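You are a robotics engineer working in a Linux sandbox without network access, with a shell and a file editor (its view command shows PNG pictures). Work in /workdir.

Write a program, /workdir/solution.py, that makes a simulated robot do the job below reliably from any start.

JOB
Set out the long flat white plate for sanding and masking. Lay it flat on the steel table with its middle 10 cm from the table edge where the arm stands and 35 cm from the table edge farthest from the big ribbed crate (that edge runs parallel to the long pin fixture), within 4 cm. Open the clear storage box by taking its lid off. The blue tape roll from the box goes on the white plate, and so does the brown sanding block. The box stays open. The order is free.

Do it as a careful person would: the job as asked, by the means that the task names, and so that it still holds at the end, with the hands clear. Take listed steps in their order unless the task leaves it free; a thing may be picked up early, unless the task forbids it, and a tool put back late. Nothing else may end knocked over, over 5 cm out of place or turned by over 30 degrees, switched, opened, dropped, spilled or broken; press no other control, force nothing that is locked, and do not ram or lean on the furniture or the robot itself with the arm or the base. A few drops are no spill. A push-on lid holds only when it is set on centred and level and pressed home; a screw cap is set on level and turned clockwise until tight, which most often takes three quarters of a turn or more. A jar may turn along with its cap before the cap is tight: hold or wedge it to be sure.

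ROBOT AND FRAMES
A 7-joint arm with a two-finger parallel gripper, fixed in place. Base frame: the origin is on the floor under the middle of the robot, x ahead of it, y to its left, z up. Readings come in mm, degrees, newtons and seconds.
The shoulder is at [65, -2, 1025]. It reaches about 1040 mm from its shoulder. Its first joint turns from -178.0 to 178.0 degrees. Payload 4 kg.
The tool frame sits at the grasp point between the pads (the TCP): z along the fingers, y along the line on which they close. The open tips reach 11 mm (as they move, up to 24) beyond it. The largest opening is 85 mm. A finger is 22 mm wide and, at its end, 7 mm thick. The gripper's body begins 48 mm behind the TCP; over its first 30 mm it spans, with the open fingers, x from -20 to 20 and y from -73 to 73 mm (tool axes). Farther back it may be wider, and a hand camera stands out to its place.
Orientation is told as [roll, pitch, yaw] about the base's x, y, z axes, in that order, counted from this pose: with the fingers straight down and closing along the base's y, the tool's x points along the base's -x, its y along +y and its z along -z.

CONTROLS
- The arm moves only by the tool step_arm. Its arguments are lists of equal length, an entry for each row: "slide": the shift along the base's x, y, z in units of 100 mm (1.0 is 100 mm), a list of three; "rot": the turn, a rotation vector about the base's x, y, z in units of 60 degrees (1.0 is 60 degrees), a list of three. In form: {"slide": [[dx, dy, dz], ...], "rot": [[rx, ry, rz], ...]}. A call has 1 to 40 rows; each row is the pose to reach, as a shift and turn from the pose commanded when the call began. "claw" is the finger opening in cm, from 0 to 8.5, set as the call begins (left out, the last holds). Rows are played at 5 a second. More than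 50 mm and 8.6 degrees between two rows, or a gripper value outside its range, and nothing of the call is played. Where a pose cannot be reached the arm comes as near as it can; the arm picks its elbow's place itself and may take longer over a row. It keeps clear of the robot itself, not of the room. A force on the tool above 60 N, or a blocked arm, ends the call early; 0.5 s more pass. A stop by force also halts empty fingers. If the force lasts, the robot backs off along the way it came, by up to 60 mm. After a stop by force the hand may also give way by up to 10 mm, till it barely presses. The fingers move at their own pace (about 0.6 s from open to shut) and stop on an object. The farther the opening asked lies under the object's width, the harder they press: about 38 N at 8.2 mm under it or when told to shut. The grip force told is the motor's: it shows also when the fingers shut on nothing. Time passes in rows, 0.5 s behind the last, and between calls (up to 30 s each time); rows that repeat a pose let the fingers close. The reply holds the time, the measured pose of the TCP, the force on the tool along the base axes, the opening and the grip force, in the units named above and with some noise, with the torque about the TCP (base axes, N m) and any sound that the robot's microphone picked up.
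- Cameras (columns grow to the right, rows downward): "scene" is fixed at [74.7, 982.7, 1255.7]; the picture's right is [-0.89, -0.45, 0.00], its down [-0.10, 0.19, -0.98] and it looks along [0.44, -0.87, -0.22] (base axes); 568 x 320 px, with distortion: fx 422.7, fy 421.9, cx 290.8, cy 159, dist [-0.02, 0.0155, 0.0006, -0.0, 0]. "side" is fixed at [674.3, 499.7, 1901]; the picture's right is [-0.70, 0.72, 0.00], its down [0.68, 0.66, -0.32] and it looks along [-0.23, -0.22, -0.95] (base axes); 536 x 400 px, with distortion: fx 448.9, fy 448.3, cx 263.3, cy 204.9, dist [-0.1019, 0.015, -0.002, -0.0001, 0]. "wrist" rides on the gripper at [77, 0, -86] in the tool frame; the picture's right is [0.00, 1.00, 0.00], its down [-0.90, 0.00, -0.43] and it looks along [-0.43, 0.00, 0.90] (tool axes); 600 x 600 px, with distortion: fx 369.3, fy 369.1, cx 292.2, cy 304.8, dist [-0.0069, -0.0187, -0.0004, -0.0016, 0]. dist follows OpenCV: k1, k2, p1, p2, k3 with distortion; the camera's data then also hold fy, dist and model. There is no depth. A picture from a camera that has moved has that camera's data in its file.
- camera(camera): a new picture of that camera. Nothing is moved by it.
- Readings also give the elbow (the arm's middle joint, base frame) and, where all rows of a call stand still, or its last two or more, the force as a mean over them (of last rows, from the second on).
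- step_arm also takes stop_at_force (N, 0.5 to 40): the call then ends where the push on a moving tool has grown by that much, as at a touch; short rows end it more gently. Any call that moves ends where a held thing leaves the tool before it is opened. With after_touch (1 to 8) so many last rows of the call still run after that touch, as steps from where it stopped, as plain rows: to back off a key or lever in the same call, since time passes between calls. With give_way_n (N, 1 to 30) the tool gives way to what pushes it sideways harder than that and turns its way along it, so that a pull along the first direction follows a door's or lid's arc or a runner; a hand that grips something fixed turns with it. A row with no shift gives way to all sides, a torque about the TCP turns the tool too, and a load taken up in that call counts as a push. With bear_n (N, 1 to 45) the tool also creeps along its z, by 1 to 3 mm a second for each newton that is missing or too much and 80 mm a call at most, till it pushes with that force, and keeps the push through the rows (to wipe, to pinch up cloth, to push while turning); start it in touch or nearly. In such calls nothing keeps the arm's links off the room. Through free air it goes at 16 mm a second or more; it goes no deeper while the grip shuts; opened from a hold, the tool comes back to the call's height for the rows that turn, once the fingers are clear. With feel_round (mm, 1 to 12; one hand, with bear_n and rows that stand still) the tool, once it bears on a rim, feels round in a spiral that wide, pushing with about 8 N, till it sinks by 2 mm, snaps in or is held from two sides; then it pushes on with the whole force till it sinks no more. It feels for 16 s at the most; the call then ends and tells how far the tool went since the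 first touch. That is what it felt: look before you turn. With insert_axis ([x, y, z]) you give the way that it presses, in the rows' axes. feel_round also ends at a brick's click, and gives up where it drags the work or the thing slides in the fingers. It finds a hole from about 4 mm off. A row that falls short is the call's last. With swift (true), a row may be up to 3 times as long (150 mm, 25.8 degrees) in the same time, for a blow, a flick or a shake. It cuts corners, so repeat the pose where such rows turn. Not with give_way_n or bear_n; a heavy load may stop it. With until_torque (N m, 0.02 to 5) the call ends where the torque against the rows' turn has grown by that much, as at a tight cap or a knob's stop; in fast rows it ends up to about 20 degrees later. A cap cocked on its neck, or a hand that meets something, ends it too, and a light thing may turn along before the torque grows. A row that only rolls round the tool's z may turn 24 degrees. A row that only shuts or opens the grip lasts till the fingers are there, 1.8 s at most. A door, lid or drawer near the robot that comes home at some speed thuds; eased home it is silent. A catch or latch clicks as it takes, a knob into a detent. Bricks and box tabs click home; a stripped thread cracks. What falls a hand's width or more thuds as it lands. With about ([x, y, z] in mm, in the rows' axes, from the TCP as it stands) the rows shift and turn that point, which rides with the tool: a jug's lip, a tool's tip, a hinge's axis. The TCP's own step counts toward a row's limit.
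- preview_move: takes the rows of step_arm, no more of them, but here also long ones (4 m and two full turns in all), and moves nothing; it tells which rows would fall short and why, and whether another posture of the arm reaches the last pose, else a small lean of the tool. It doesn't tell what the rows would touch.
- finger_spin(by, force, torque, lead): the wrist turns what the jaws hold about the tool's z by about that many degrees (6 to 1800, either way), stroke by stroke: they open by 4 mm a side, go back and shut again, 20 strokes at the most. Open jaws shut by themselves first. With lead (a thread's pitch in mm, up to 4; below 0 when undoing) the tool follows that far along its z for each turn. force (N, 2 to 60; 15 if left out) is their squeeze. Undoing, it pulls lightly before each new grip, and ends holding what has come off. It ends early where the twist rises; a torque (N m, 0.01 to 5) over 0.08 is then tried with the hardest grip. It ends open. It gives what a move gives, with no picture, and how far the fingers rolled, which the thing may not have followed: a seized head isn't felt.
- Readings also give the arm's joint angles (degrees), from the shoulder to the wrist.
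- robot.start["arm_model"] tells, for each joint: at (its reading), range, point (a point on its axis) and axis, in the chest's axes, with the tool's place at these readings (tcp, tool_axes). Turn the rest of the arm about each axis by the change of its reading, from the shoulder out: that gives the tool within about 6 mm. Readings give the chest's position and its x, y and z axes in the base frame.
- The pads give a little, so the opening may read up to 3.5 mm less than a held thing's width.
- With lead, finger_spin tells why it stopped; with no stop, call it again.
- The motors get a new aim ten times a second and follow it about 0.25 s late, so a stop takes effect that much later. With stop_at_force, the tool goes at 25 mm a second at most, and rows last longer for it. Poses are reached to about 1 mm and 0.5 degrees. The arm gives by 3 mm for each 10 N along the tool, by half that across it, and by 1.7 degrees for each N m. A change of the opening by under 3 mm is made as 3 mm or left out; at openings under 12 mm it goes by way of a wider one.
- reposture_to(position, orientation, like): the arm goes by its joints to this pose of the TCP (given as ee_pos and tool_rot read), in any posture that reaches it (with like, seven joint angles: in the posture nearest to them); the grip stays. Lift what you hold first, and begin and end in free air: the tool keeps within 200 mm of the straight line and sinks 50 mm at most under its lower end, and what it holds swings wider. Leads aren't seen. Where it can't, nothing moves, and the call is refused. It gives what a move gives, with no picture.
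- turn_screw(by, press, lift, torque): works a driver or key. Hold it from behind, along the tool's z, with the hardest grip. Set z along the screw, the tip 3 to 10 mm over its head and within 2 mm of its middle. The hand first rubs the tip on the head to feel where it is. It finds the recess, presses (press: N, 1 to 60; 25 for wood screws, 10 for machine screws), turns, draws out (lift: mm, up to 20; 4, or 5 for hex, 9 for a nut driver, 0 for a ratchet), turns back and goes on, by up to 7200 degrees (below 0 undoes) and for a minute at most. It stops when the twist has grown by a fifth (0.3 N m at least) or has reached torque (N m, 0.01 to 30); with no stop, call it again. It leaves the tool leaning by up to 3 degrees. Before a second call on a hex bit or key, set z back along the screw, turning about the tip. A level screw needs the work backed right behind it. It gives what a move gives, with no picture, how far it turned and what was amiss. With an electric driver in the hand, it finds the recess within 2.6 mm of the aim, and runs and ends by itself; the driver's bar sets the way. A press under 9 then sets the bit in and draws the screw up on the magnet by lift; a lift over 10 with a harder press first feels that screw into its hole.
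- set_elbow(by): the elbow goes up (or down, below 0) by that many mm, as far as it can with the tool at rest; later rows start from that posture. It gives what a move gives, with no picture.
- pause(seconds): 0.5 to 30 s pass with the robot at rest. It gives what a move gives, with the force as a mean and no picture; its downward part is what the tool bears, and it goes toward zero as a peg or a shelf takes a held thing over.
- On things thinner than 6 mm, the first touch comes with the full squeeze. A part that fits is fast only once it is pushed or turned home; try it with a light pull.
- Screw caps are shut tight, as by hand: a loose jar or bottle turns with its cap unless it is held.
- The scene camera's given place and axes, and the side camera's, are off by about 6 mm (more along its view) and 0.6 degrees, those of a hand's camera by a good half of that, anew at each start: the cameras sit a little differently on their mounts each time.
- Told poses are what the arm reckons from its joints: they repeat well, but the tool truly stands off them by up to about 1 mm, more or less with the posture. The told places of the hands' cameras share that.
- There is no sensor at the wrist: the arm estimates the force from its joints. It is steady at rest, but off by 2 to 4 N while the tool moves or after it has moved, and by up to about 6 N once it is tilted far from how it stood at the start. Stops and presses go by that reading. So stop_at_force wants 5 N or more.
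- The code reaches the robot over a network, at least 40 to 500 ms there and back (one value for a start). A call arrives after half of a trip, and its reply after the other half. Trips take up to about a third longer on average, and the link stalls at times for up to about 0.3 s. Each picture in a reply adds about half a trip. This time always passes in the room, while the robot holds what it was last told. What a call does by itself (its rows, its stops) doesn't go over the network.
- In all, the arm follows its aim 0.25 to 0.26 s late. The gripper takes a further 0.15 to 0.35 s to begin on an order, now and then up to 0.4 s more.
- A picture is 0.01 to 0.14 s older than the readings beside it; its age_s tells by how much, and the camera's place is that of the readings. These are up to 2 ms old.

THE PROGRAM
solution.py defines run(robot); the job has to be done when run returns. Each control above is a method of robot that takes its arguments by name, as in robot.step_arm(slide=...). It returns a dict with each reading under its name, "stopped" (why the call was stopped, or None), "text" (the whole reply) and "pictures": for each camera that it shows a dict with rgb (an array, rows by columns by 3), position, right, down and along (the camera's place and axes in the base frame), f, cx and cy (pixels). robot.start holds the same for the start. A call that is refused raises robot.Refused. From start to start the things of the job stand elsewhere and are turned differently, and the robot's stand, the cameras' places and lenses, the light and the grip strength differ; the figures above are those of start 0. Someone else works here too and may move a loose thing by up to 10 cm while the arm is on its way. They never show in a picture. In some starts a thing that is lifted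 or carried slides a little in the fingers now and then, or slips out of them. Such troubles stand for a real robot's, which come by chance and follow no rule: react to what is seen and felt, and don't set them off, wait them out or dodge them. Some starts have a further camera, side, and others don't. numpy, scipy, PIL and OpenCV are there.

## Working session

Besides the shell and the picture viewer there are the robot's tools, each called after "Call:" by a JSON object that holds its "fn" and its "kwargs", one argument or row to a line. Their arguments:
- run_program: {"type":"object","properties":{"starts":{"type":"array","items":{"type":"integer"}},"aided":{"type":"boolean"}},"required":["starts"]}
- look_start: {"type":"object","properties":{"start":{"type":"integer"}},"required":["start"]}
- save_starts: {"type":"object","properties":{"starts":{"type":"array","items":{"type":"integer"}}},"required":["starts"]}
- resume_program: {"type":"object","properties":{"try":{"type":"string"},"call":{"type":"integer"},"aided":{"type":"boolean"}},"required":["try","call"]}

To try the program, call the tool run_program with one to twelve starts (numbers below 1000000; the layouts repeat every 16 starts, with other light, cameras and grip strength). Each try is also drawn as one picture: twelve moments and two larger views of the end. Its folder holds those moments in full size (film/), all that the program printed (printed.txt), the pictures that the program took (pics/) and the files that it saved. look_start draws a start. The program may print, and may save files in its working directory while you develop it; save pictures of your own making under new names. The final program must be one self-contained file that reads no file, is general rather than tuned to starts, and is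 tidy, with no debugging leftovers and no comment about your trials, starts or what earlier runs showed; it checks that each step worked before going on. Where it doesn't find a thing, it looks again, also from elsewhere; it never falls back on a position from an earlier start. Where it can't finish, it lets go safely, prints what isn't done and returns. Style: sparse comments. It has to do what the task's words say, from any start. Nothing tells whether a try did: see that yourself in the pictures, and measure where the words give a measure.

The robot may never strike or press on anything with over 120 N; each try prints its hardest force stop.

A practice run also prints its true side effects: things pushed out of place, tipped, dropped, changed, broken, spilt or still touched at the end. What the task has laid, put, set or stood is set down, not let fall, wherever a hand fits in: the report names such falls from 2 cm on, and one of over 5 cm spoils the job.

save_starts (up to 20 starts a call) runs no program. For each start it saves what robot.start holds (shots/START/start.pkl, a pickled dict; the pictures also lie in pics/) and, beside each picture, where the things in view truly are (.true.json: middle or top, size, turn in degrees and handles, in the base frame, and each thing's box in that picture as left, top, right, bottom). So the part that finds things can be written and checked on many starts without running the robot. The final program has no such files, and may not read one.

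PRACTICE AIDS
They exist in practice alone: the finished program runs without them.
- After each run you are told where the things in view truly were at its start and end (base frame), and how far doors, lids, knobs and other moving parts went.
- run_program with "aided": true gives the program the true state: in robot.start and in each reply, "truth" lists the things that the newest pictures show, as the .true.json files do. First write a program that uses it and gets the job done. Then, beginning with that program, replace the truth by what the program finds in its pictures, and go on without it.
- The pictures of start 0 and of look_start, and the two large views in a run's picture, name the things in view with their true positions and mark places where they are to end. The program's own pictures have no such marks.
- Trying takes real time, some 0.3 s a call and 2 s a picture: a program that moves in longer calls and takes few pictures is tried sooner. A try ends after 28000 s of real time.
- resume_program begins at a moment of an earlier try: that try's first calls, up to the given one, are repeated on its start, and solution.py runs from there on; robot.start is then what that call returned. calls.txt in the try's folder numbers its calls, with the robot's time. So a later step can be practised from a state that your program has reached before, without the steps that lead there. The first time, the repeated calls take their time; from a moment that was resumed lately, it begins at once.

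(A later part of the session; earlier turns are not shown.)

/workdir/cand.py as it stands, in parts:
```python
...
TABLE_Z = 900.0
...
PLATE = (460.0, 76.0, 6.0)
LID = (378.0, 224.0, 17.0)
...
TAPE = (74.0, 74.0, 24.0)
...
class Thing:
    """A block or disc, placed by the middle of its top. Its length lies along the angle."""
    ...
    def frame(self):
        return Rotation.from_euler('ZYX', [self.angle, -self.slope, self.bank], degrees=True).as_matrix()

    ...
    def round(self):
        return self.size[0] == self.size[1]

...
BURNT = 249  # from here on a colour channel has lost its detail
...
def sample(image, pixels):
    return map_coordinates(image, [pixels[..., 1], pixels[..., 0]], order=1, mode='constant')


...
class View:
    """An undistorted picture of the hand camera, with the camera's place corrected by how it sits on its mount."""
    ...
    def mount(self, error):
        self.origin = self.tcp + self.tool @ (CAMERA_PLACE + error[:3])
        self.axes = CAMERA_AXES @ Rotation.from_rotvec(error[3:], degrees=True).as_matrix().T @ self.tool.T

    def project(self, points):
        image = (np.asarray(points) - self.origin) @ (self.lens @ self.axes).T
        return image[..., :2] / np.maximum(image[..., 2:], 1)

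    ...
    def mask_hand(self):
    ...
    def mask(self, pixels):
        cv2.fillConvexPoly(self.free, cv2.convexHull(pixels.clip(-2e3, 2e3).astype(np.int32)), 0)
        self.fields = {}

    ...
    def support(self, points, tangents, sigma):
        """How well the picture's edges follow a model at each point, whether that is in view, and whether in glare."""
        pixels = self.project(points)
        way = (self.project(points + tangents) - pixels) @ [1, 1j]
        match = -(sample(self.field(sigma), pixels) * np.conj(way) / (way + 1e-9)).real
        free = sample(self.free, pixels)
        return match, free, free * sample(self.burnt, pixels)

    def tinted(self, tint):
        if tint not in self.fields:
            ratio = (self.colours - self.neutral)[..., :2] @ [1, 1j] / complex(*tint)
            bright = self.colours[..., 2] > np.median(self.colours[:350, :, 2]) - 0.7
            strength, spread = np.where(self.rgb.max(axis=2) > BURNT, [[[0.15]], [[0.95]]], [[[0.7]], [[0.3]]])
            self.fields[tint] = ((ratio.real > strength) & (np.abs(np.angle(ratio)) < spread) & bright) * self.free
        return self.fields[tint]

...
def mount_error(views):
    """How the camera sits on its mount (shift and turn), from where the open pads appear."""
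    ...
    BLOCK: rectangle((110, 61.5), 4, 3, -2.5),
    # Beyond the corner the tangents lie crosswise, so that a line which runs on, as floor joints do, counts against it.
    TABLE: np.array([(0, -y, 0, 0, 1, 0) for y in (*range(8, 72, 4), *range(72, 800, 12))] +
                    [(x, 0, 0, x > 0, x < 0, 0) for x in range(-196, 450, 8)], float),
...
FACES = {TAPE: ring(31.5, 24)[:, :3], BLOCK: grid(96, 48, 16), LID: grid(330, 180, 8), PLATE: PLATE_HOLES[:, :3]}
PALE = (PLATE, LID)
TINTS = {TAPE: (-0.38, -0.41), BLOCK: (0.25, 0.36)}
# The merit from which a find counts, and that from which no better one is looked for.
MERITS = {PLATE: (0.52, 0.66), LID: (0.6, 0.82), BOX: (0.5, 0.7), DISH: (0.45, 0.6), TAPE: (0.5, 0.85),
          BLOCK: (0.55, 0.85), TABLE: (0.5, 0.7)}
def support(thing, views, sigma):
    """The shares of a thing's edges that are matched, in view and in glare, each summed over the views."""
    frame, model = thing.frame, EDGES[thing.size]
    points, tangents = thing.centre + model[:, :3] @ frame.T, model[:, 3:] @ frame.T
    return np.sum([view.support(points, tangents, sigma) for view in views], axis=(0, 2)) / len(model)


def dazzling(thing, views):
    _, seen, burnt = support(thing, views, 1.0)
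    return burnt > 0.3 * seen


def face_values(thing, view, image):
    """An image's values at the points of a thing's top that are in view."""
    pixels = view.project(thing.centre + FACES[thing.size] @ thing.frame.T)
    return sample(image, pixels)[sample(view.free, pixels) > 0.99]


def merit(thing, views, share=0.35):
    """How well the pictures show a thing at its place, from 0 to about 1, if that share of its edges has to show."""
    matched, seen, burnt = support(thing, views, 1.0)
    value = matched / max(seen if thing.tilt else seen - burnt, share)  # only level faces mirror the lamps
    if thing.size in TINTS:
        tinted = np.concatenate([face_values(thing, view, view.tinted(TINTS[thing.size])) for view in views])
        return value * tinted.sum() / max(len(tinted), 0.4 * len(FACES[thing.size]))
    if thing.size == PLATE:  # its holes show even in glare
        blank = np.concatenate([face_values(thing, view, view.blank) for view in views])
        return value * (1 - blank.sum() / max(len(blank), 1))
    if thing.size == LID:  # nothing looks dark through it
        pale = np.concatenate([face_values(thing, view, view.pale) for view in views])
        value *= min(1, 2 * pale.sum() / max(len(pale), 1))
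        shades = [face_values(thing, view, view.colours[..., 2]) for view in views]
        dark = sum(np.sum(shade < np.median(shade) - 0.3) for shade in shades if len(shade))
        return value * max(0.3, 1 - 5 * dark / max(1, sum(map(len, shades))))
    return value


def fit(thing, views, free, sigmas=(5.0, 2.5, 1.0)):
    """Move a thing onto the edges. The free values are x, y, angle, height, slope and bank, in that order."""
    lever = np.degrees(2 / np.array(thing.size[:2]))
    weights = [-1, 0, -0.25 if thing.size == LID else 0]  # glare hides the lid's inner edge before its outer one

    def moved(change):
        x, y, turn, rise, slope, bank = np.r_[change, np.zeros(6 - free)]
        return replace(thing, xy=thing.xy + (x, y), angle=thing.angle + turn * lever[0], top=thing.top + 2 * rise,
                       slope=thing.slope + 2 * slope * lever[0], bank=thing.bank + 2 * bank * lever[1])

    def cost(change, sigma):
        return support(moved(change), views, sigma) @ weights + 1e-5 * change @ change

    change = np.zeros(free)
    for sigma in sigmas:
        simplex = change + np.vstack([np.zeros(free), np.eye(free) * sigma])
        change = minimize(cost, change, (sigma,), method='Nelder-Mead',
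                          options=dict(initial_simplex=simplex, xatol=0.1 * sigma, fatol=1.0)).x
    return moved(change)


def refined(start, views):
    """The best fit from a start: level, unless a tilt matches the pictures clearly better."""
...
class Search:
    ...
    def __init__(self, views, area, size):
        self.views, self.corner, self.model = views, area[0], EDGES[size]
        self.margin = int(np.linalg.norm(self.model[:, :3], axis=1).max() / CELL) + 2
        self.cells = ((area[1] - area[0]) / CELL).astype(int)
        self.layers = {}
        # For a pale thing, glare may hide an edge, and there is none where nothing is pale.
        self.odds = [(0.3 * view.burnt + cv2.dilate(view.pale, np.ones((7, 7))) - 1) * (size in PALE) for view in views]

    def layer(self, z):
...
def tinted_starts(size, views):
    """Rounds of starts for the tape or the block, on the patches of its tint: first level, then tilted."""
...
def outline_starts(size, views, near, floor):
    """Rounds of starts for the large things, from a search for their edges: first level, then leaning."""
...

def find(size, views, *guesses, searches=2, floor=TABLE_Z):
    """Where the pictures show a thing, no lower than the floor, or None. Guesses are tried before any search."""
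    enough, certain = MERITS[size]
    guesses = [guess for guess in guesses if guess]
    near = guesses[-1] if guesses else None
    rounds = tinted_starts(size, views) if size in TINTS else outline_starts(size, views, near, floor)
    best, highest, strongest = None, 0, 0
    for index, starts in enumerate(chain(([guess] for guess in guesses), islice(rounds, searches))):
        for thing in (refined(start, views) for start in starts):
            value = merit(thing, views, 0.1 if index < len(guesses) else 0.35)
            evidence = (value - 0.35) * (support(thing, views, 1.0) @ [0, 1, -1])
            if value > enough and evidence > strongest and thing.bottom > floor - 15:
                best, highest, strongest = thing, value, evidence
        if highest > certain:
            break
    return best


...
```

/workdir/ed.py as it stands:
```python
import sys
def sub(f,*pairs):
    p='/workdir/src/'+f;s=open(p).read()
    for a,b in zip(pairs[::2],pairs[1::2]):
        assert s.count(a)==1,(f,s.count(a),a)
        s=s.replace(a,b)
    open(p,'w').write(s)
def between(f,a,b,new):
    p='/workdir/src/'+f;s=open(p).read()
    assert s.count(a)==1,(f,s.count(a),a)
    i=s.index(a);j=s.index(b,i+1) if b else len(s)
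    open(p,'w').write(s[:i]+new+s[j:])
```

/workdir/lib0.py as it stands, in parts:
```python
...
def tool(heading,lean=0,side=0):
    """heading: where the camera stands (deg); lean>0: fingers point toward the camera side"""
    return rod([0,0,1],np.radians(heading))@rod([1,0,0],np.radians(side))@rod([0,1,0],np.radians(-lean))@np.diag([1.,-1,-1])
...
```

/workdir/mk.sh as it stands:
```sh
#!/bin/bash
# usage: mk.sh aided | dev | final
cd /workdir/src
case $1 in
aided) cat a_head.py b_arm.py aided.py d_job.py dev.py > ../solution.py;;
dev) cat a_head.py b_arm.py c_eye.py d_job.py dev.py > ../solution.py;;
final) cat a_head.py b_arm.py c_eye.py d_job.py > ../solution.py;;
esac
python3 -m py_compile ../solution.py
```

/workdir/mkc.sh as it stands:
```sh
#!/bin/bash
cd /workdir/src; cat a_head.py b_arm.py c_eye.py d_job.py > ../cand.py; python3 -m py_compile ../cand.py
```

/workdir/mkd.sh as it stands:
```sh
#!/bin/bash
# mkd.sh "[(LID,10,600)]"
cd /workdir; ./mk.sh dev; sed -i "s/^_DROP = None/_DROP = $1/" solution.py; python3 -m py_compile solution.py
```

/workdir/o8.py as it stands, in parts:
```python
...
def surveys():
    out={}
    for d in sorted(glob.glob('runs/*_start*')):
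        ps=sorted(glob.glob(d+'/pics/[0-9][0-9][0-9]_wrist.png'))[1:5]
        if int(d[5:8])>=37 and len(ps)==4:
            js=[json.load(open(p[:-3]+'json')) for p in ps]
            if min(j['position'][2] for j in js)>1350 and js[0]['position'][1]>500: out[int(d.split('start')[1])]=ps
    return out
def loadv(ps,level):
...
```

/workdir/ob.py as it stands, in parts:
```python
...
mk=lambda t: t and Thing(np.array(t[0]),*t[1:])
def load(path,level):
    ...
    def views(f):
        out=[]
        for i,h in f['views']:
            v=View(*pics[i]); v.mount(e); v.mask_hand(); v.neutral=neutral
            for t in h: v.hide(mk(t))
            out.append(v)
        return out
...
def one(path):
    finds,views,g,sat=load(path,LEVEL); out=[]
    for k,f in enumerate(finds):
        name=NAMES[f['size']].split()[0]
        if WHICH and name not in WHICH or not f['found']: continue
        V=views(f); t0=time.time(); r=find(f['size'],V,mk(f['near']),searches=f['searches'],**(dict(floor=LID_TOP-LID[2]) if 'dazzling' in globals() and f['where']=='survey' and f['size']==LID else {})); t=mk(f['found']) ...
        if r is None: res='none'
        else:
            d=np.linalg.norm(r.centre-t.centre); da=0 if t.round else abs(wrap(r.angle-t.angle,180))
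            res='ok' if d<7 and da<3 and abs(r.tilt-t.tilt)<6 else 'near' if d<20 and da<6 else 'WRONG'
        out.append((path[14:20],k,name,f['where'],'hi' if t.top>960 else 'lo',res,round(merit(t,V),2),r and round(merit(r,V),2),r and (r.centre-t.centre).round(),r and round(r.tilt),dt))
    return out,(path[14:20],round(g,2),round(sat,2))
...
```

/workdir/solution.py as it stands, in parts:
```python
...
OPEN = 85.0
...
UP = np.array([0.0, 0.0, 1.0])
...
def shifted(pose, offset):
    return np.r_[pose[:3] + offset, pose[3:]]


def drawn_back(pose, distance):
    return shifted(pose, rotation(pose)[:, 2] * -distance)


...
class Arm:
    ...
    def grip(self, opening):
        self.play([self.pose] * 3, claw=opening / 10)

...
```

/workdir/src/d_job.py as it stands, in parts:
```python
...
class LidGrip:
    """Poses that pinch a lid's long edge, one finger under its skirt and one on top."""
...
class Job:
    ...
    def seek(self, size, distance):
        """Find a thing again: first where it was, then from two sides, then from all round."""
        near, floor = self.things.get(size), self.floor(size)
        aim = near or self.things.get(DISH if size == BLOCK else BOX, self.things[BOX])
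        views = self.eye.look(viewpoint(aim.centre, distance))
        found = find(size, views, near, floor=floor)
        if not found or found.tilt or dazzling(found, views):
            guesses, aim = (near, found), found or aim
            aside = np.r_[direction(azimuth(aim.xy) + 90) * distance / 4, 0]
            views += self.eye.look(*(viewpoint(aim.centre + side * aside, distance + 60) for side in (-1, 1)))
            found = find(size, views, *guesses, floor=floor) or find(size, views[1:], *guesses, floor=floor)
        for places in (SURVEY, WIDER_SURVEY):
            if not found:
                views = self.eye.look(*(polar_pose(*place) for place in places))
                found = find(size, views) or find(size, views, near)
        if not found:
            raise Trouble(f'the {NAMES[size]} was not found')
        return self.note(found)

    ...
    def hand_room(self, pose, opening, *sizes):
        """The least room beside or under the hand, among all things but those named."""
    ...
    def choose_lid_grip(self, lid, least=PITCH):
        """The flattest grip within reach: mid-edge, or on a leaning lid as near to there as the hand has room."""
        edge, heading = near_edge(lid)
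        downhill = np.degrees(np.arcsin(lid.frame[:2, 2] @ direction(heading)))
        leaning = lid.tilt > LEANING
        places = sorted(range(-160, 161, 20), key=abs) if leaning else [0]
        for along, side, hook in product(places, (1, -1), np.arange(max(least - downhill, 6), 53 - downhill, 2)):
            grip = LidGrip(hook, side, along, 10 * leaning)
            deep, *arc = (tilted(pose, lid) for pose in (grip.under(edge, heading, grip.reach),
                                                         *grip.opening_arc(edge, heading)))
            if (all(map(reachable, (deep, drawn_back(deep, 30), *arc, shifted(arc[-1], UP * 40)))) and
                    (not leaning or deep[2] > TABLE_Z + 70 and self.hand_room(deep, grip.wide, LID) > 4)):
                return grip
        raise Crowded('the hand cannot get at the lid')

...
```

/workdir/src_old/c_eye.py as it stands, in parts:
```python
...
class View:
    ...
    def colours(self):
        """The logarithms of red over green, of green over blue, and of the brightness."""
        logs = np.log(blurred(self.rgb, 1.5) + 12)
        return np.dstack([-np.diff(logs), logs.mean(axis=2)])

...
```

```bash
cd /workdir && cat > e26.py <<'E'
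from ed import *
f='c_eye.py'
sub(f,"""            strength, spread = np.where(self.rgb.max(axis=2) > BURNT, [[[0.15]], [[0.95]]], [[[0.7]], [[0.3]]])
            self.fields[tint] = ((ratio.real > strength) & (np.abs(np.angle(ratio)) < spread) & bright) * self.free
""","""            clipped = self.rgb.max(axis=2) > BURNT  # this weakens a tint and shifts its hue
            strength, spread = np.where(clipped, 0.15, 0.7), np.where(clipped, 0.95, 0.3)
            self.fields[tint] = ((ratio.real > strength) & (np.abs(np.angle(ratio)) < spread) & bright) * self.free
""",
'''        """How well the picture's edges follow a model at each point, whether that is in view, and whether in glare."""
''','''        """For each point of a model: how well the edges follow it, whether it is in view, and whether in glare."""
''',
"""    # Beyond the corner the tangents lie crosswise, so that a line which runs on, as floor joints do, counts against it.
""","""    # The tangents beyond the corner lie crosswise: a line that runs on there is no edge of the table.
""",
'''def dazzling(thing, views):
''','''def dazzling(thing, views):
    """Whether glare hides much of a thing's edges."""
''',
"""PALE = (PLATE, LID)
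""","",
"""        self.odds = [(0.3 * view.burnt + cv2.dilate(view.pale, np.ones((7, 7))) - 1) * (size in PALE) for view in views]
""","""        self.odds = [(0.3 * view.burnt + cv2.dilate(view.pale, np.ones((7, 7))) - 1) * (size in (PLATE, LID))
                     for view in views]
""")
between(f,"def face_values(","def fit(",'''def face_values(thing, view, image):
    """An image's values at the points of a thing's top that are in view."""
    pixels = view.project(thing.centre + FACES[thing.size] @ thing.frame.T)
    return sample(image, pixels)[sample(view.free, pixels) > 0.99]


def face_share(thing, views, mask):
    """The share of a thing's top that lies in a mask, which is given as a function of the view."""
    values = np.concatenate([face_values(thing, view, mask(view)) for view in views])
    return values.sum() / max(len(values), 0.4 * len(FACES[thing.size]))


def merit(thing, views, expected=False):
    """How well the pictures show a thing at its place, from 0 to about 1. Glare may hide more of an expected one."""
    matched, seen, burnt = support(thing, views, 1.0)
    excused = 0 if thing.tilt else burnt  # only level faces mirror the lamps
    value = matched / max(seen - excused, 0.35 - excused * expected, 0.1)
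    if thing.size in TINTS:
        return value * face_share(thing, views, lambda view: view.tinted(TINTS[thing.size]))
    if thing.size == PLATE:  # its holes show even in glare
        return value * (1 - face_share(thing, views, lambda view: view.blank))
    if thing.size == LID:  # nothing looks dark through it
        shades = [face_values(thing, view, view.colours[..., 2]) for view in views]
        dark = sum(np.sum(shade < np.median(shade) - 0.3) for shade in shades if len(shade))
        pale = face_share(thing, views, lambda view: view.pale)
        return value * min(1, 2 * pale) * max(0.3, 1 - 5 * dark / max(1, sum(map(len, shades))))
    return value


''')
between(f,'def find(',None,'''def find(size, views, near=None, searches=2, floor=TABLE_Z):
    """Where the pictures show a thing above a floor, or None. It is tried near a given place before any search."""
    enough, certain = MERITS[size]
    rounds = tinted_starts(size, views) if size in TINTS else outline_starts(size, views, near, floor)
    best, highest, strongest = None, 0, 0
    for starts in chain([[near]] if near else [], islice(rounds, searches)):
        for start in starts:
            thing = refined(start, views)
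            value = merit(thing, views, start is near)
            _, seen, burnt = support(thing, views, 1.0)
            evidence = (value - 0.35) * (seen - burnt)
            if value > enough and evidence > strongest and thing.bottom > floor - 15:
                best, highest, strongest = thing, value, evidence
        if highest > certain:
            break
    return best


''')
sub('d_job.py',"""            guesses, aim = (near, found), found or aim
""","""            if not (near and dazzling(near, views)):
                near = found or near
            aim = near or aim
""","find(size, views, *guesses, floor=floor) or find(size, views[1:], *guesses, floor=floor)","find(size, views, near, floor=floor) or find(size, views[1:], near, floor=floor)")
E
python3 e26.py; ./mkc.sh; awk 'length>120' cand.py; sed -i "s/dict(floor=LID_TOP-LID\[2\]) if 'dazzling' in globals() and f\['where'\]=='survey' and f\['size'\]==LID/dict(floor=950) if 'dazzling' in globals() and f['size']==LID and (f['where']=='survey' or f['near'] and f['near'][1]>1030 and f['found'][1]>1030)/" ob.py; V=1 timeout 570 python3 ob.py cand.py 0
```

```text
[('530000', 1, np.float64(0.02)), ('530001', 1, np.float64(0.03)), ('530002', 1, np.float64(0.03)), ('530003', 1, np.float64(0.02)), ('530004', 1, np.float64(0.02)), ('530005', 1, np.float64(0.03)), ('530006', 1, np.float64(0.0)), ('530007', 1, np.float64(0.02)), ('530008', 1, np.float64(0.01)), ('530009', 1, np.float64(0.0))]
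dish survey lo {'ok': 10} true merit [0.82 0.9 ] t 1.5
lid seek hi {'ok': 12} true merit [0.86 0.97] t 0.3
lid seek lo {'ok': 20} true merit [0.87 0.9 ] t 0.2
lid survey hi {'ok': 10} true merit [0.82 0.9 ] t 3.5
plate close_in hi {'ok': 14} true merit [0.81 0.84] t 0.2
plate close_in lo {'ok': 5} true merit [0.91 0.98] t 0.2
plate seek hi {'ok': 14} true merit [0.81 0.84] t 0.6
plate seek lo {'ok': 28} true merit [0.7 0.9] t 0.5
plate survey hi {'ok': 10} true merit [0.79 0.84] t 4.9
plate transfer hi {'ok': 14} true merit [0.73 0.76] t 0.2
plate transfer lo {'ok': 5} true merit [0.71 0.81] t 0.3
sanding close_in lo {'ok': 12} true merit [0.89 0.98] t 0.2
sanding seek lo {'ok': 32} true merit [0.87 0.93] t 0.3
sanding survey lo {'ok': 10} true merit [0.96 1.01] t 4.1
sanding transfer lo {'ok': 12} true merit [0.75 0.9 ] t 0.2
table survey lo {'ok': 10} true merit [0.74 0.87] t 4.4
tape close_in hi {'ok': 10} true merit [1.02 1.04] t 0.2
tape seek hi {'ok': 10} true merit [1.08 1.1 ] t 0.5
tape seek lo {'ok': 20} true merit [1.08 1.1 ] t 0.2
tape transfer hi {'ok': 10} true merit [0.56 0.72] t 0.2
```

```bash
cd /workdir && cat runs/0[3-7]*/printed.txt | grep Interrupted | sed 's/row [0-9]*/row N/' | cut -c1-90 | sort | uniq -c | sort -rn | head -20; python3 - <<'E'
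import glob,re,collections,numpy as np
Q=collections.defaultdict(list)
for p in sorted(glob.glob('/workdir/runs/*/trace.txt')):
    if not 37<=int(p[14:17])<70: continue
    L=open(p).read().split('\n')
    for i,l in enumerate(L):
        m=re.match(r' +FIND (\w+).* q(\d\.\d+)',l)
        if m:
            j=i-1
            while j>0 and 'camera' not in L[j]: j-=1
            Q[m.group(1),L[j].split()[1].split(':')[0]].append((float(m.group(2)),p[14:29]))
for k,v in sorted(Q.items()): print(k,len(v),np.percentile([x[0] for x in v],[0,2,10,50]).round(2),[x[1] for x in sorted(v)[:2]])
E
cat > o11.py <<'E'
import sys; sys.argv=['x','cand.py','0']
exec(open('ob.py').read().split("if __name__")[0])
from PIL import Image
ims=[]
for path in sorted(glob.glob('runs/*/rec.pkl')):
    finds,views,g,sat=load(path,0)
    for f in finds:
        if f['size']==TAPE and f['where']=='transfer':
            t=mk(f['found']); V=views(f); v=V[0]; s=support(t,V,1.0)
            b=face_values(t,v,v.colours[...,2])-np.median(v.colours[:350,:,2])
            print(path[14:20],round(merit(t,V),2),round(s[0]/s[1],2),round(face_share(t,V,lambda v:v.tinted(TINTS[TAPE])),2),np.percentile(b,[0,25,50]).round(2))
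E
python3 o11.py
```

```text
     86 Interrupted: stopped in row N: the held thing left the tool; the commanded pose is now the
     63 Interrupted: EMULATED the held thing left the tool
     38 Interrupted: the lid was not found
     24 Interrupted: the hand cannot get at the tape roll in the box
     15 Interrupted: the tape roll was not found
      8 Interrupted: the table was not found
      8 Interrupted: a move was refused: it found no way there; nothing moved
      8 Interrupted: EMULATED drop at the goal
      7 Interrupted: the lid is no longer where it was
      7 Interrupted: the hand cannot get at the plate in the box
      7 Interrupted: the arm fell short of a pose
      2 Interrupted: the tape roll is no longer where it was
      2 Interrupted: the hand cannot get at the plate
      1 Interrupted: the tape roll is not between the fingers
      1 Interrupted: the sanding block was not found
      1 Interrupted: the sanding block did not come to rest in its place
      1 Interrupted: the plate did not come to rest in its place
      1 Interrupted: the hand cannot get at the sanding block
('dish', 'survey') 45 [0.82 0.84 0.85 0.91] ['067_start530007', '056_start10/tra']
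('lid', 'seek') 81 [0.31 0.66 0.84 0.9 ] ['069_start520007', '069_start520007']
('lid', 'survey') 45 [0.67 0.71 0.79 0.87] ['068_start520007', '069_start520007']
('plate', 'close_in') 237 [0.68 0.8  0.82 0.85] ['069_start520007', '051_start327/tr']
('plate', 'seek') 384 [0.53 0.61 0.78 0.88] ['053_start329/tr', '053_start329/tr']
('plate', 'survey') 45 [0.6  0.63 0.77 0.83] ['068_start520007', '069_start520007']
('plate', 'transfer') 237 [0.69 0.71 0.72 0.76] ['052_start327/tr', '054_start324/tr']
('sanding', 'close_in') 29 [0.89 0.91 0.95 1.  ] ['067_start530001', '067_start530005']
('sanding', 'seek') 80 [0.82 0.86 0.89 0.93] ['069_start520007', '069_start520007']
('sanding', 'survey') 44 [0.56 0.9  0.96 1.  ] ['069_start520007', '050_start769097']
('sanding', 'transfer') 29 [0.75 0.78 0.8  0.89] ['067_start530005', '043_start938981']
('table', 'survey') 44 [0.75 0.82 0.85 1.  ] ['069_start520007', '067_start530007']
('tape', 'close_in') 34 [0.93 0.99 1.03 1.04] ['045_start325/tr', '067_start530006']
('tape', 'seek') 83 [0.63 0.97 1.08 1.1 ] ['045_start323/tr', '045_start325/tr']
('tape', 'transfer') 34 [0.56 0.56 0.66 0.82] ['045_start320/tr', '067_start530006']
530000 0.81 0.93 0.88 [-0.77 -0.64 -0.5 ]
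530001 0.65 0.86 0.75 [-0.94 -0.71 -0.44]
530002 0.86 0.93 0.92 [-0.77 -0.58 -0.46]
530003 0.73 0.91 0.8 [-0.83 -0.63 -0.33]
530004 0.69 0.97 0.71 [-0.89 -0.76 -0.4 ]
530005 0.89 0.98 0.92 [-0.77 -0.63 -0.28]
530006 0.56 0.9 0.62 [-0.87 -0.75 -0.51]
530007 0.7 0.93 0.75 [-0.83 -0.7  -0.4 ]
530008 0.89 0.93 0.96 [-0.75 -0.64 -0.35]
530009 0.67 0.89 0.75 [-0.87 -0.71 -0.47]
```

```bash
cd /workdir && grep -l "tape roll is no longer" runs/0[3-7]*/printed.txt; cat > o12.py <<'E'
"""pre-grip tape check on all runs' pictures: share of the ring that passes the brightness limit"""
import sys; sys.argv=['x','cand.py','0','1']
exec(open('o8.py').read().split("if __name__")[0])
def one(a):
    n,ps=a; d=os.path.dirname(ps[0]); allp=sorted(glob.glob(d+'/[0-9][0-9][0-9]_wrist.png'))
    V=None; out=[]
    for p in allp[5:]:
        j=json.load(open(p[:-3]+'json'))
        if not 1050<j['position'][2]<1100: continue
        V=V or loadv(ps,0)
        v=View(dict(j,rgb=np.array(Image.open(p).convert('RGB'))),85.)
        if not 965<v.tcp[2]<1010: continue
        v.mount(mount_error(V)); v.mask_hand(); v.neutral=V[0].neutral
        t=refined(Thing(v.tcp[:2]+v.tool[:2,2]*5,1002.,0,TAPE),[v]); s=support(t,[v],1.0)
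        if s[0]/max(s[1],.3)>0.6: out.append((round(merit(t,[v]),2),n,p[-13:-10],round(s[0]/s[1],2)))
    return out
with Pool(2) as P: res=sorted(sum(P.map(one,list(surveys().items()),1),[]))
print(len(res),res[:10],np.percentile([r[0] for r in res],[10,50]))
E
timeout 560 python3 o12.py
```

```text
runs/031_start16/printed.txt
runs/045_start323/printed.txt
7 [(np.float64(0.0), 326, '144', np.float64(0.63)), (np.float64(0.0), 410001, '120', np.float64(0.64)), (np.float64(0.0), 540001, '240', np.float64(0.65)), (np.float64(0.84), 938981, '121', np.float64(0.96)), (np.float64(0.85), 410004, '152', np.float64(0.92)), (np.float64(0.9), 333, '123', np.float64(0.99)), (np.float64(0.91), 326, '124', np.float64(0.95))] [0.   0.84]
```

```bash
cd /workdir && sed -i 's/TAPE: (0.5, 0.85)/TAPE: (0.42, 0.85)/' src/c_eye.py && ./mkc.sh && awk 'length>120' cand.py; grep -h "^_DROP = " runs/0[45]*/solution.py | sort | uniq -c; ./mkd.sh "[(PLATE,20,500),(LID,10,600),(TAPE,10,450),(BLOCK,10,380)]"
```

```text
     29 _DROP = None
      8 _DROP = [(TAPE,40,430)]
```

Call:
{"fn": "run_program", "kwargs": {
  "starts": [550001,550002,550003,550007,550012,550014]
}}

```text
start 550001: the program ran to its end; ended at 417 s after 210 calls; force stops 0; side effects: none; picture: runs/071_start550001/film.png
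truly, at the start (base frame, mm): flat white plate middle [620.0, 232.0, 1038.0], turned 180.0 degrees; bare table strip top [370.0, 295.0, 900.0], turned 180.0 degrees; clear storage box middle [642.0, 237.0, 963.0], turned -174.0 degrees; tape roll middle [651.0, 345.0, 990.0], turned 180.0 degrees; sanding block middle [360.0, 252.0, 933.0], turned 180.0 degrees; steel parts dish middle [360.0, 252.0, 921.0], turned 180.0 degrees; storage box lid middle [642.0, 237.0, 1026.0], turned -174.0 degrees; sealed pack of bushes middle [642.0, 237.0, 947.0], turned -174.0 degrees; label roll middle [676.0, 156.0, 960.0], turned -174.0 degrees; sealed pack of bushes middle [631.0, 344.0, 941.0], turned -174.0 degrees
truly, at the end (base frame, mm): flat white plate middle [342.0, 551.0, 903.0], turned -59.0 degrees; bare table strip top [370.0, 295.0, 900.0], turned 180.0 degrees; clear storage box middle [643.0, 237.0, 963.0], turned -174.0 degrees; tape roll middle [314.0, 601.0, 918.0], turned 148.0 degrees; sanding block middle [384.0, 483.0, 921.0], turned -59.0 degrees; steel parts dish middle [360.0, 252.0, 921.0], turned -180.0 degrees; sealed pack of bushes middle [631.0, 344.0, 941.0], turned -174.0 degrees; storage box lid middle [566.0, 651.0, 908.0], turned -170.0 degrees; sealed pack of bushes middle [643.0, 237.0, 947.0], turned -174.0 degrees
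Interrupted: EMULATED the held thing left the tool
Interrupted: EMULATED the held thing left the tool
Interrupted: EMULATED the held thing left the tool
Interrupted: EMULATED the held thing left the tool
Done.

start 550002: the program ran to its end; ended at 497 s after 219 calls; force stops 0; side effects: none; picture: runs/071_start550002/film.png
truly, at the start (base frame, mm): flat white plate middle [620.0, 282.0, 1038.0], turned 180.0 degrees; bare table strip top [370.0, 295.0, 900.0], turned 180.0 degrees; clear storage box middle [642.0, 287.0, 963.0], turned -174.0 degrees; tape roll middle [651.0, 395.0, 990.0], turned 180.0 degrees; sanding block middle [360.0, 302.0, 933.0], turned 180.0 degrees; steel parts dish middle [360.0, 302.0, 921.0], turned 180.0 degrees; storage box lid middle [642.0, 287.0, 1026.0], turned -174.0 degrees; sealed pack of bushes middle [642.0, 287.0, 947.0], turned -174.0 degrees; label roll middle [676.0, 206.0, 960.0], turned -174.0 degrees; sealed pack of bushes middle [631.0, 394.0, 941.0], turned -174.0 degrees
truly, at the end (base frame, mm): flat white plate middle [336.0, 566.0, 903.0], turned -55.0 degrees; bare table strip top [370.0, 295.0, 900.0], turned 180.0 degrees; clear storage box middle [643.0, 287.0, 963.0], turned -174.0 degrees; tape roll middle [305.0, 612.0, 918.0], turned -149.0 degrees; sanding block middle [383.0, 503.0, 921.0], turned -55.0 degrees; steel parts dish middle [360.0, 302.0, 921.0], turned -180.0 degrees; sealed pack of bushes middle [631.0, 393.0, 941.0], turned -174.0 degrees; storage box lid middle [528.0, 697.0, 908.0], turned -160.0 degrees; sealed pack of bushes middle [643.0, 287.0, 947.0], turned -174.0 degrees; label roll middle [676.0, 206.0, 961.0], turned -174.0 degrees
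Interrupted: EMULATED the held thing left the tool
Interrupted: EMULATED the held thing left the tool
Interrupted: EMULATED the held thing left the tool
Interrupted: EMULATED the held thing left the tool
Done.

start 550003: the program ran to its end; ended at 1510 s after 440 calls; force stops 0; side effects: none; picture: runs/071_start550003/film.png
truly, at the start (base frame, mm): flat white plate middle [664.0, 180.0, 1038.0], turned 180.0 degrees; bare table strip top [370.0, 345.0, 900.0], turned 180.0 degrees; clear storage box middle [686.0, 185.0, 963.0], turned -174.0 degrees; tape roll middle [695.0, 293.0, 990.0], turned 180.0 degrees; sanding block middle [404.0, 200.0, 933.0], turned 180.0 degrees; steel parts dish middle [404.0, 200.0, 921.0], turned 180.0 degrees; storage box lid middle [686.0, 185.0, 1026.0], turned -174.0 degrees; sealed pack of bushes middle [686.0, 185.0, 947.0], turned -174.0 degrees; label roll middle [720.0, 104.0, 960.0], turned -174.0 degrees; sealed pack of bushes middle [675.0, 292.0, 941.0], turned -174.0 degrees
truly, at the end (base frame, mm): flat white plate middle [340.0, 602.0, 903.0], turned -90.0 degrees; bare table strip top [370.0, 345.0, 900.0], turned 180.0 degrees; clear storage box middle [686.0, 185.0, 963.0], turned -174.0 degrees; tape roll middle [338.0, 661.0, 918.0], turned -172.0 degrees; sanding block middle [338.0, 528.0, 921.0], turned -90.0 degrees; storage box lid middle [585.0, 511.0, 971.0], turned 144.0 degrees; steel parts dish middle [405.0, 200.0, 921.0], turned -179.0 degrees; sealed pack of bushes middle [675.0, 292.0, 941.0], turned -174.0 degrees
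Interrupted: EMULATED the held thing left the tool
Interrupted: EMULATED the held thing left the tool
Interrupted: a move was refused: 28.90229792386839 is not a number from 0 to 8.5
Interrupted: a move was refused: 26.021451062177015 is not a number from 0 to 8.5
Interrupted: a move was refused: 28.508323054700202 is not a number from 0 to 8.5
Interrupted: a move was refused: 26.63820891887379 is not a number from 0 to 8.5
Interrupted: a move was refused: 29.069879943016957 is not a number from 0 to 8.5
Interrupted: a move was refused: 26.75934282736828 is not a number from 0 to 8.5
Interrupted: a move was refused: 34.45485172926092 is not a number from 0 to 8.5
Interrupted: EMULATED the held thing left the tool
Interrupted: EMULATED the held thing left the tool
Interrupted: a move was refused: 41.144941515885066 is not a number from 0 to 8.5
Interrupted: a move was refused: 34.66508897600362 is not a number from 0 to 8.5
Interrupted: a move was refused: 34.510959456506335 is not a number from 0 to 8.5
Interrupted: a move was refused: 34.031194240378944 is not a number from 0 to 8.5
Interrupted: a move was refused: 42.18604201195415 is not a number from 0 to 8.5
Interrupted: a move was refused: 42.01770493777688 is not a number from 0 to 8.5
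Interrupted: a move was refused: 38.60344246494087 is not a number from 0 to 8.5
Interrupted: a move was refused: 37.54404660475144 is not a number from 0 to 8.5
Not done: taking the lid off

start 550007: the program ran to its end; ended at 444 s after 219 calls; force stops 0; side effects: none; picture: runs/071_start550007/film.png
truly, at the start (base frame, mm): flat white plate middle [567.0, 180.0, 1038.0], turned 180.0 degrees; bare table strip top [370.0, 345.0, 900.0], turned 180.0 degrees; clear storage box middle [589.0, 185.0, 963.0], turned -174.0 degrees; tape roll middle [598.0, 293.0, 990.0], turned 180.0 degrees; sanding block middle [307.0, 200.0, 933.0], turned 180.0 degrees; storage box lid middle [589.0, 185.0, 1026.0], turned -174.0 degrees; steel parts dish middle [307.0, 200.0, 921.0], turned 180.0 degrees; label roll middle [623.0, 104.0, 960.0], turned -174.0 degrees; sealed pack of bushes middle [589.0, 185.0, 947.0], turned -174.0 degrees; sealed pack of bushes middle [578.0, 292.0, 941.0], turned -174.0 degrees
truly, at the end (base frame, mm): flat white plate middle [342.0, 605.0, 903.0], turned -89.0 degrees; bare table strip top [370.0, 345.0, 900.0], turned 180.0 degrees; clear storage box middle [590.0, 185.0, 963.0], turned -174.0 degrees; tape roll middle [342.0, 665.0, 918.0], turned -176.0 degrees; sanding block middle [341.0, 528.0, 921.0], turned -89.0 degrees; steel parts dish middle [307.0, 200.0, 921.0], turned 180.0 degrees; storage box lid middle [543.0, 669.0, 908.0], turned -165.0 degrees; sealed pack of bushes middle [578.0, 291.0, 941.0], turned -174.0 degrees; sealed pack of bushes middle [590.0, 185.0, 947.0], turned -174.0 degrees
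Interrupted: EMULATED the held thing left the tool
Interrupted: stopped in row 20: the held thing left the tool; the commanded pose is now the measured one
Interrupted: EMULATED the held thing left the tool
Interrupted: EMULATED the held thing left the tool
Interrupted: EMULATED the held thing left the tool
Done.

start 550012: the program ran to its end; ended at 373 s after 198 calls; force stops 0; side effects: blue tape tipped; picture: runs/071_start550012/film.png
truly, at the start (base frame, mm): flat white plate middle [620.0, 215.0, 1038.0], turned 180.0 degrees; bare table strip top [370.0, 345.0, 900.0], turned 180.0 degrees; clear storage box middle [642.0, 220.0, 963.0], turned -174.0 degrees; tape roll middle [651.0, 328.0, 990.0], turned 180.0 degrees; sanding block middle [360.0, 235.0, 933.0], turned 180.0 degrees; steel parts dish middle [360.0, 235.0, 921.0], turned 180.0 degrees; storage box lid middle [642.0, 220.0, 1026.0], turned -174.0 degrees; label roll middle [676.0, 139.0, 960.0], turned -174.0 degrees; sealed pack of bushes middle [642.0, 220.0, 947.0], turned -174.0 degrees; sealed pack of bushes middle [631.0, 327.0, 941.0], turned -174.0 degrees
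truly, at the end (base frame, mm): flat white plate middle [342.0, 595.0, 903.0], turned -90.0 degrees; bare table strip top [370.0, 345.0, 900.0], turned 180.0 degrees; clear storage box middle [643.0, 220.0, 963.0], turned -174.0 degrees; tape roll middle [343.0, 651.0, 918.0], turned 57.0 degrees; sanding block middle [344.0, 518.0, 921.0], turned -90.0 degrees; steel parts dish middle [360.0, 235.0, 921.0], turned 180.0 degrees; storage box lid middle [574.0, 630.0, 908.0], turned -160.0 degrees; sealed pack of bushes middle [631.0, 326.0, 941.0], turned -174.0 degrees; sealed pack of bushes middle [643.0, 220.0, 947.0], turned -174.0 degrees
Interrupted: EMULATED the held thing left the tool
Interrupted: EMULATED the held thing left the tool
Interrupted: EMULATED the held thing left the tool
Interrupted: EMULATED the held thing left the tool
Done.

start 550014: the program ran to its end; ended at 552 s after 288 calls; force stops 0; side effects: none; picture: runs/071_start550014/film.png
truly, at the start (base frame, mm): flat white plate middle [620.0, 47.0, 1038.0], turned 180.0 degrees; bare table strip top [370.0, 245.0, 900.0], turned 180.0 degrees; clear storage box middle [642.0, 52.0, 963.0], turned -174.0 degrees; tape roll middle [651.0, 160.0, 990.0], turned 180.0 degrees; sanding block middle [360.0, 67.0, 933.0], turned 180.0 degrees; steel parts dish middle [360.0, 67.0, 921.0], turned 180.0 degrees; storage box lid middle [642.0, 52.0, 1026.0], turned -174.0 degrees; sealed pack of bushes middle [642.0, 52.0, 947.0], turned -174.0 degrees; sealed pack of bushes middle [631.0, 159.0, 941.0], turned -174.0 degrees; label roll middle [676.0, -29.0, 960.0], turned -174.0 degrees
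truly, at the end (base frame, mm): flat white plate middle [341.0, 499.0, 903.0], turned -90.0 degrees; bare table strip top [370.0, 245.0, 900.0], turned 180.0 degrees; clear storage box middle [644.0, 52.0, 963.0], turned -174.0 degrees; tape roll middle [342.0, 556.0, 918.0], turned -178.0 degrees; sanding block middle [341.0, 424.0, 921.0], turned -90.0 degrees; storage box lid middle [597.0, 490.0, 908.0], turned -180.0 degrees; steel parts dish middle [360.0, 67.0, 921.0], turned 180.0 degrees; sealed pack of bushes middle [632.0, 159.0, 941.0], turned -174.0 degrees
Interrupted: stopped in row 1: the held thing left the tool; the commanded pose is now the measured one
Interrupted: EMULATED the held thing left the tool
Interrupted: stopped in row 2: the held thing left the tool; the commanded pose is now the measured one
Interrupted: stopped in row 1: the held thing left the tool; the commanded pose is now the measured one
Interrupted: EMULATED the held thing left the tool
Interrupted: EMULATED the held thing left the tool
Interrupted: EMULATED the held thing left the tool
Done.
```

View /workdir/runs/071_start550003/film.png

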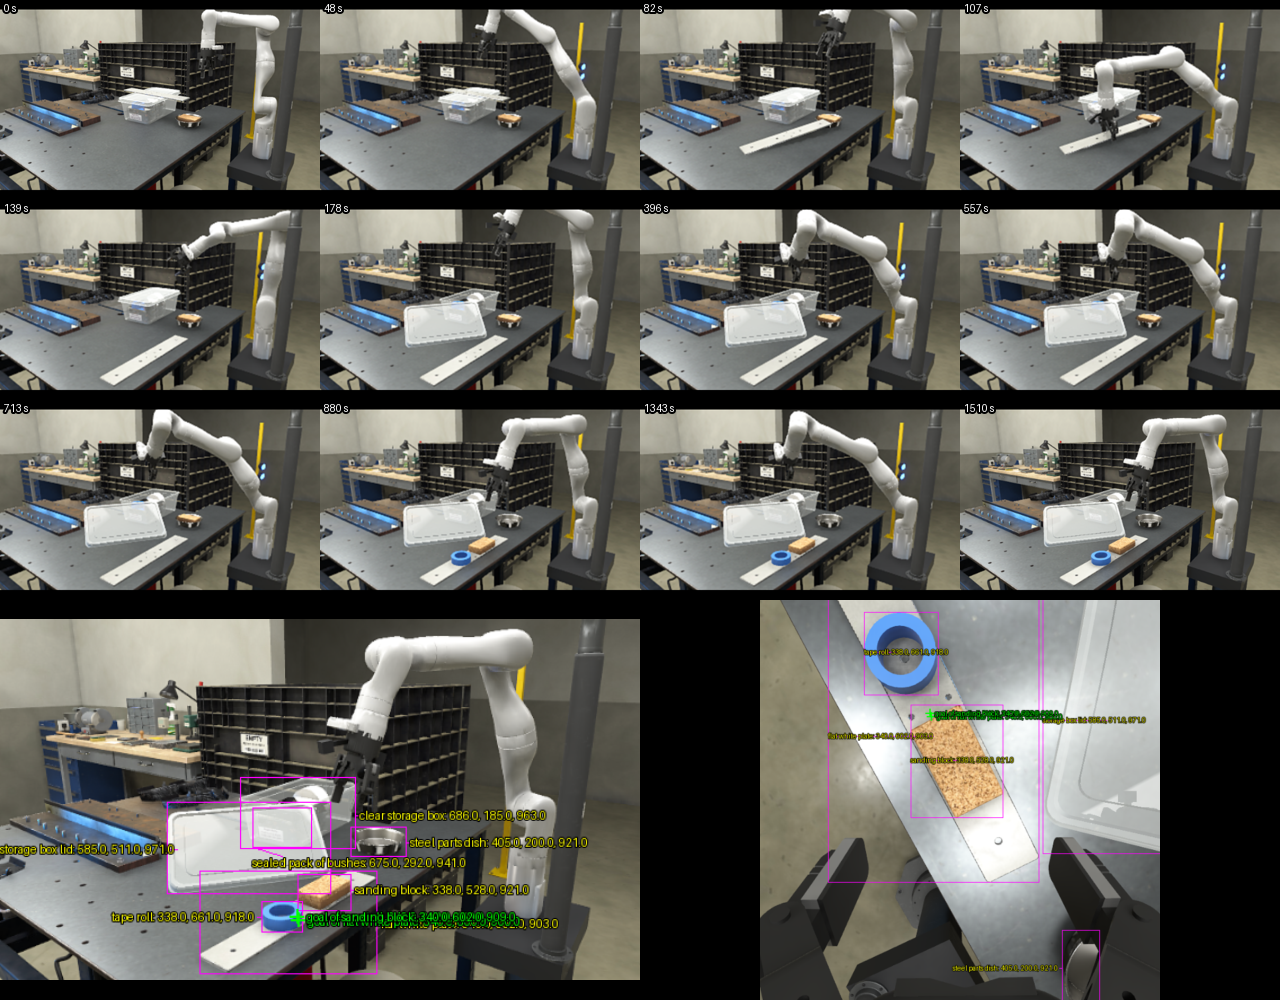

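```bash
cd /workdir && grep "FIND lid" runs/071_start550003/trace.txt | head -12 | cut -c12-; grep -n -B6 -A12 "FIND tape" runs/071_start550012/trace.txt | grep -E "FIND|EMUL" | cut -c1-150 | head -20
```

```text
lid 4 689,188,1020 a96 s1 b-7 q0.78 10.9s
lid 1 687,188,1035 a96 s0 b0 q0.95 0.3s
lid 1 580,510,974 a55 s2 b-31 q0.62 19.0s
lid 3 580,512,979 a55 s-0 b-30 q0.63 60.4s
lid 1 582,513,984 a55 s-1 b-31 q0.66 35.0s
lid 3 582,513,983 a55 s-1 b-31 q0.60 40.9s
lid 1 581,510,978 a55 s0 b-29 q0.68 29.4s
lid 3 581,512,979 a55 s-1 b-30 q0.60 36.9s
lid 1 584,515,985 a54 s-3 b-32 q0.70 29.5s
lid 3 582,513,983 a55 s-1 b-31 q0.61 39.6s
lid 1 581,510,978 a55 s0 b-29 q0.68 29.7s
lid 3 581,512,981 a55 s-1 b-30 q0.61 33.2s
110-      FIND lid 1 574,629,917 a110 s0 b0 q0.94 0.3s
114:      FIND tape roll 1 650,327,1002 a12 s0 b0 q1.11 0.8s
119:      FIND tape roll 1 651,328,1002 a15 s0 b0 q1.08 0.4s
124:      FIND tape roll 1 652,329,1002 a18 s0 b0 q0.77 0.4s
128-115 transfer:1048 step_ 14 t 229.9 [446.4, 529.2, 979.6] [0, 22, -117] F [-0.8, -0.2, 0.8] w 0.0 q [55, 35, 6, 74, -10, 50, 18] EMULATED the held 
137:      FIND tape roll 1 395,425,931 a9 s0 b0 q1.07 1.3s
142:      FIND tape roll 1 395,425,929 a17 s-7 b1 q1.07 0.9s
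147:      FIND tape roll 1 395,425,929 a20 s-7 b2 q0.92 1.5s
159:      FIND tape roll 1 343,651,929 a95 s0 b0 q1.11 1.7s
163-      FIND sanding block 1 360,234,948 a180 s0 b0 q1.00 1.1s
168-      FIND sanding block 1 360,235,948 a180 s0 b0 q0.99 0.7s
216-      FIND lid 1 575,629,917 a110 s0 b0 q0.93 0.9s
220:      FIND tape roll 1 343,650,929 a95 s0 b0 q1.11 0.4s
224-      FIND sanding block 1 344,517,938 a91 s0 b0 q0.92 0.4s
```

```bash
cd /workdir && python3 - <<'E'
from ed import *
sub('d_job.py',"""            if (all(map(reachable, (deep, drawn_back(deep, 30), *arc, shifted(arc[-1], UP * 40)))) and
                    (not leaning or deep[2] > TABLE_Z + 70 and self.hand_room(deep, grip.wide, LID) > 4)):
""","""            poses = deep, drawn_back(deep, 30), *arc, shifted(arc[-1], UP * 40)
            if (0 < grip.wide < OPEN and all(map(reachable, poses)) and
                    (not leaning or deep[2] > TABLE_Z + 70 and self.hand_room(deep, grip.wide, LID) > 4)):
""")
E
./mk.sh final; cp solution.py final_v5.py; awk 'length>120' solution.py; python3 -m pyflakes solution.py 2>&1 | head; python3 - <<'E'
exec(open('/workdir/solution.py').read())
print([(h,s,round(LidGrip(h,1,0,s).wide)) for s in (0,10) for h in (20,36,44,50,52,56,62)])
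import ast,re
src=open('/workdir/solution.py').read()
names={n.name for n in ast.walk(ast.parse(src)) if isinstance(n,(ast.FunctionDef,ast.ClassDef))}|set(re.findall(r'\b[A-Z_]{3,}\b',src))|{'suppress','cache','cached_property','chain','islice'}
print([n for n in names if len(re.findall(r'\b'+n+r'\b',src))<2])
E
sed -n '/^class View/,/^def mount_error/p' solution.py | head -30
```

```text
python3.13: No module named pyflakes
[(20, 0, 38), (36, 0, 46), (44, 0, 53), (50, 0, 62), (52, 0, 65), (56, 0, 74), (62, 0, 93), (20, 10, 57), (36, 10, 70), (44, 10, 82), (50, 10, 95), (52, 10, 101), (56, 10, 115), (62, 10, 149)]
['INTER_AREA', '__post_init__', 'CC_STAT_AREA', 'ZYX', 'BORDER_REPLICATE', 'WARP_INVERSE_MAP', 'MORPH_OPEN', 'MORPH_CLOSE', 'BFGS']
class View:
    """An undistorted picture of the hand camera, with the camera's place corrected by how it sits on its mount."""

    def __init__(self, picture, opening):
        self.lens = np.array([[picture['f'], 0, picture['cx']], [0, picture.get('fy', picture['f']), picture['cy']],
                              [0, 0, 1]])
        rgb = np.asarray(picture['rgb'], np.float32)
        self.shape = rgb.shape[:2]
        maps = cv2.initUndistortRectifyMap(self.lens, np.array(picture.get('dist', [0.0] * 5), float), None, self.lens,
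                                           self.shape[::-1], cv2.CV_32FC1)
        self.rgb = blurred(cv2.remap(rgb, *maps, cv2.INTER_LINEAR, borderMode=cv2.BORDER_REPLICATE), 0.7)
        told = np.array([picture[name] for name in ('right', 'down', 'along')], float)
        self.tool = told.T @ CAMERA_AXES
        self.tcp = np.array(picture['position']) - self.tool @ CAMERA_PLACE
        logs = np.log(blurred(self.rgb, 1.5) + 12)
        self.colours = np.dstack([-np.diff(logs), logs.mean(axis=2)])  # red to green, green to blue, brightness
        self.burnt = cv2.erode(np.float32(self.rgb.min(axis=2) > BURNT), np.ones((3, 3)))
        self.blank = cv2.erode(self.burnt, np.ones((9, 9)))
        self.opening = opening
        self.fields = {}

    def mount(self, error):
        self.origin = self.tcp + self.tool @ (CAMERA_PLACE + error[:3])
        self.axes = CAMERA_AXES @ Rotation.from_rotvec(error[3:], degrees=True).as_matrix().T @ self.tool.T

    def project(self, points):
        image = (np.asarray(points) - self.origin) @ (self.lens @ self.axes).T
        return image[..., :2] / np.maximum(image[..., 2:], 1)

    def project_tool(self, points):
```

```bash
cd /workdir && cmp solution.py final_v5.py && echo same && wc -l solution.py && grep -n "0 < grip.wide" src/*.py && cat mk.sh
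```

```text
same
1278 solution.py
src/d_job.py:362:            if (0 < grip.wide < OPEN and all(map(reachable, poses)) and
#!/bin/bash
# usage: mk.sh aided | dev | final
cd /workdir/src
case $1 in
aided) cat a_head.py b_arm.py aided.py d_job.py dev.py > ../solution.py;;
dev) cat a_head.py b_arm.py c_eye.py d_job.py dev.py > ../solution.py;;
final) cat a_head.py b_arm.py c_eye.py d_job.py > ../solution.py;;
esac
python3 -m py_compile ../solution.py
```

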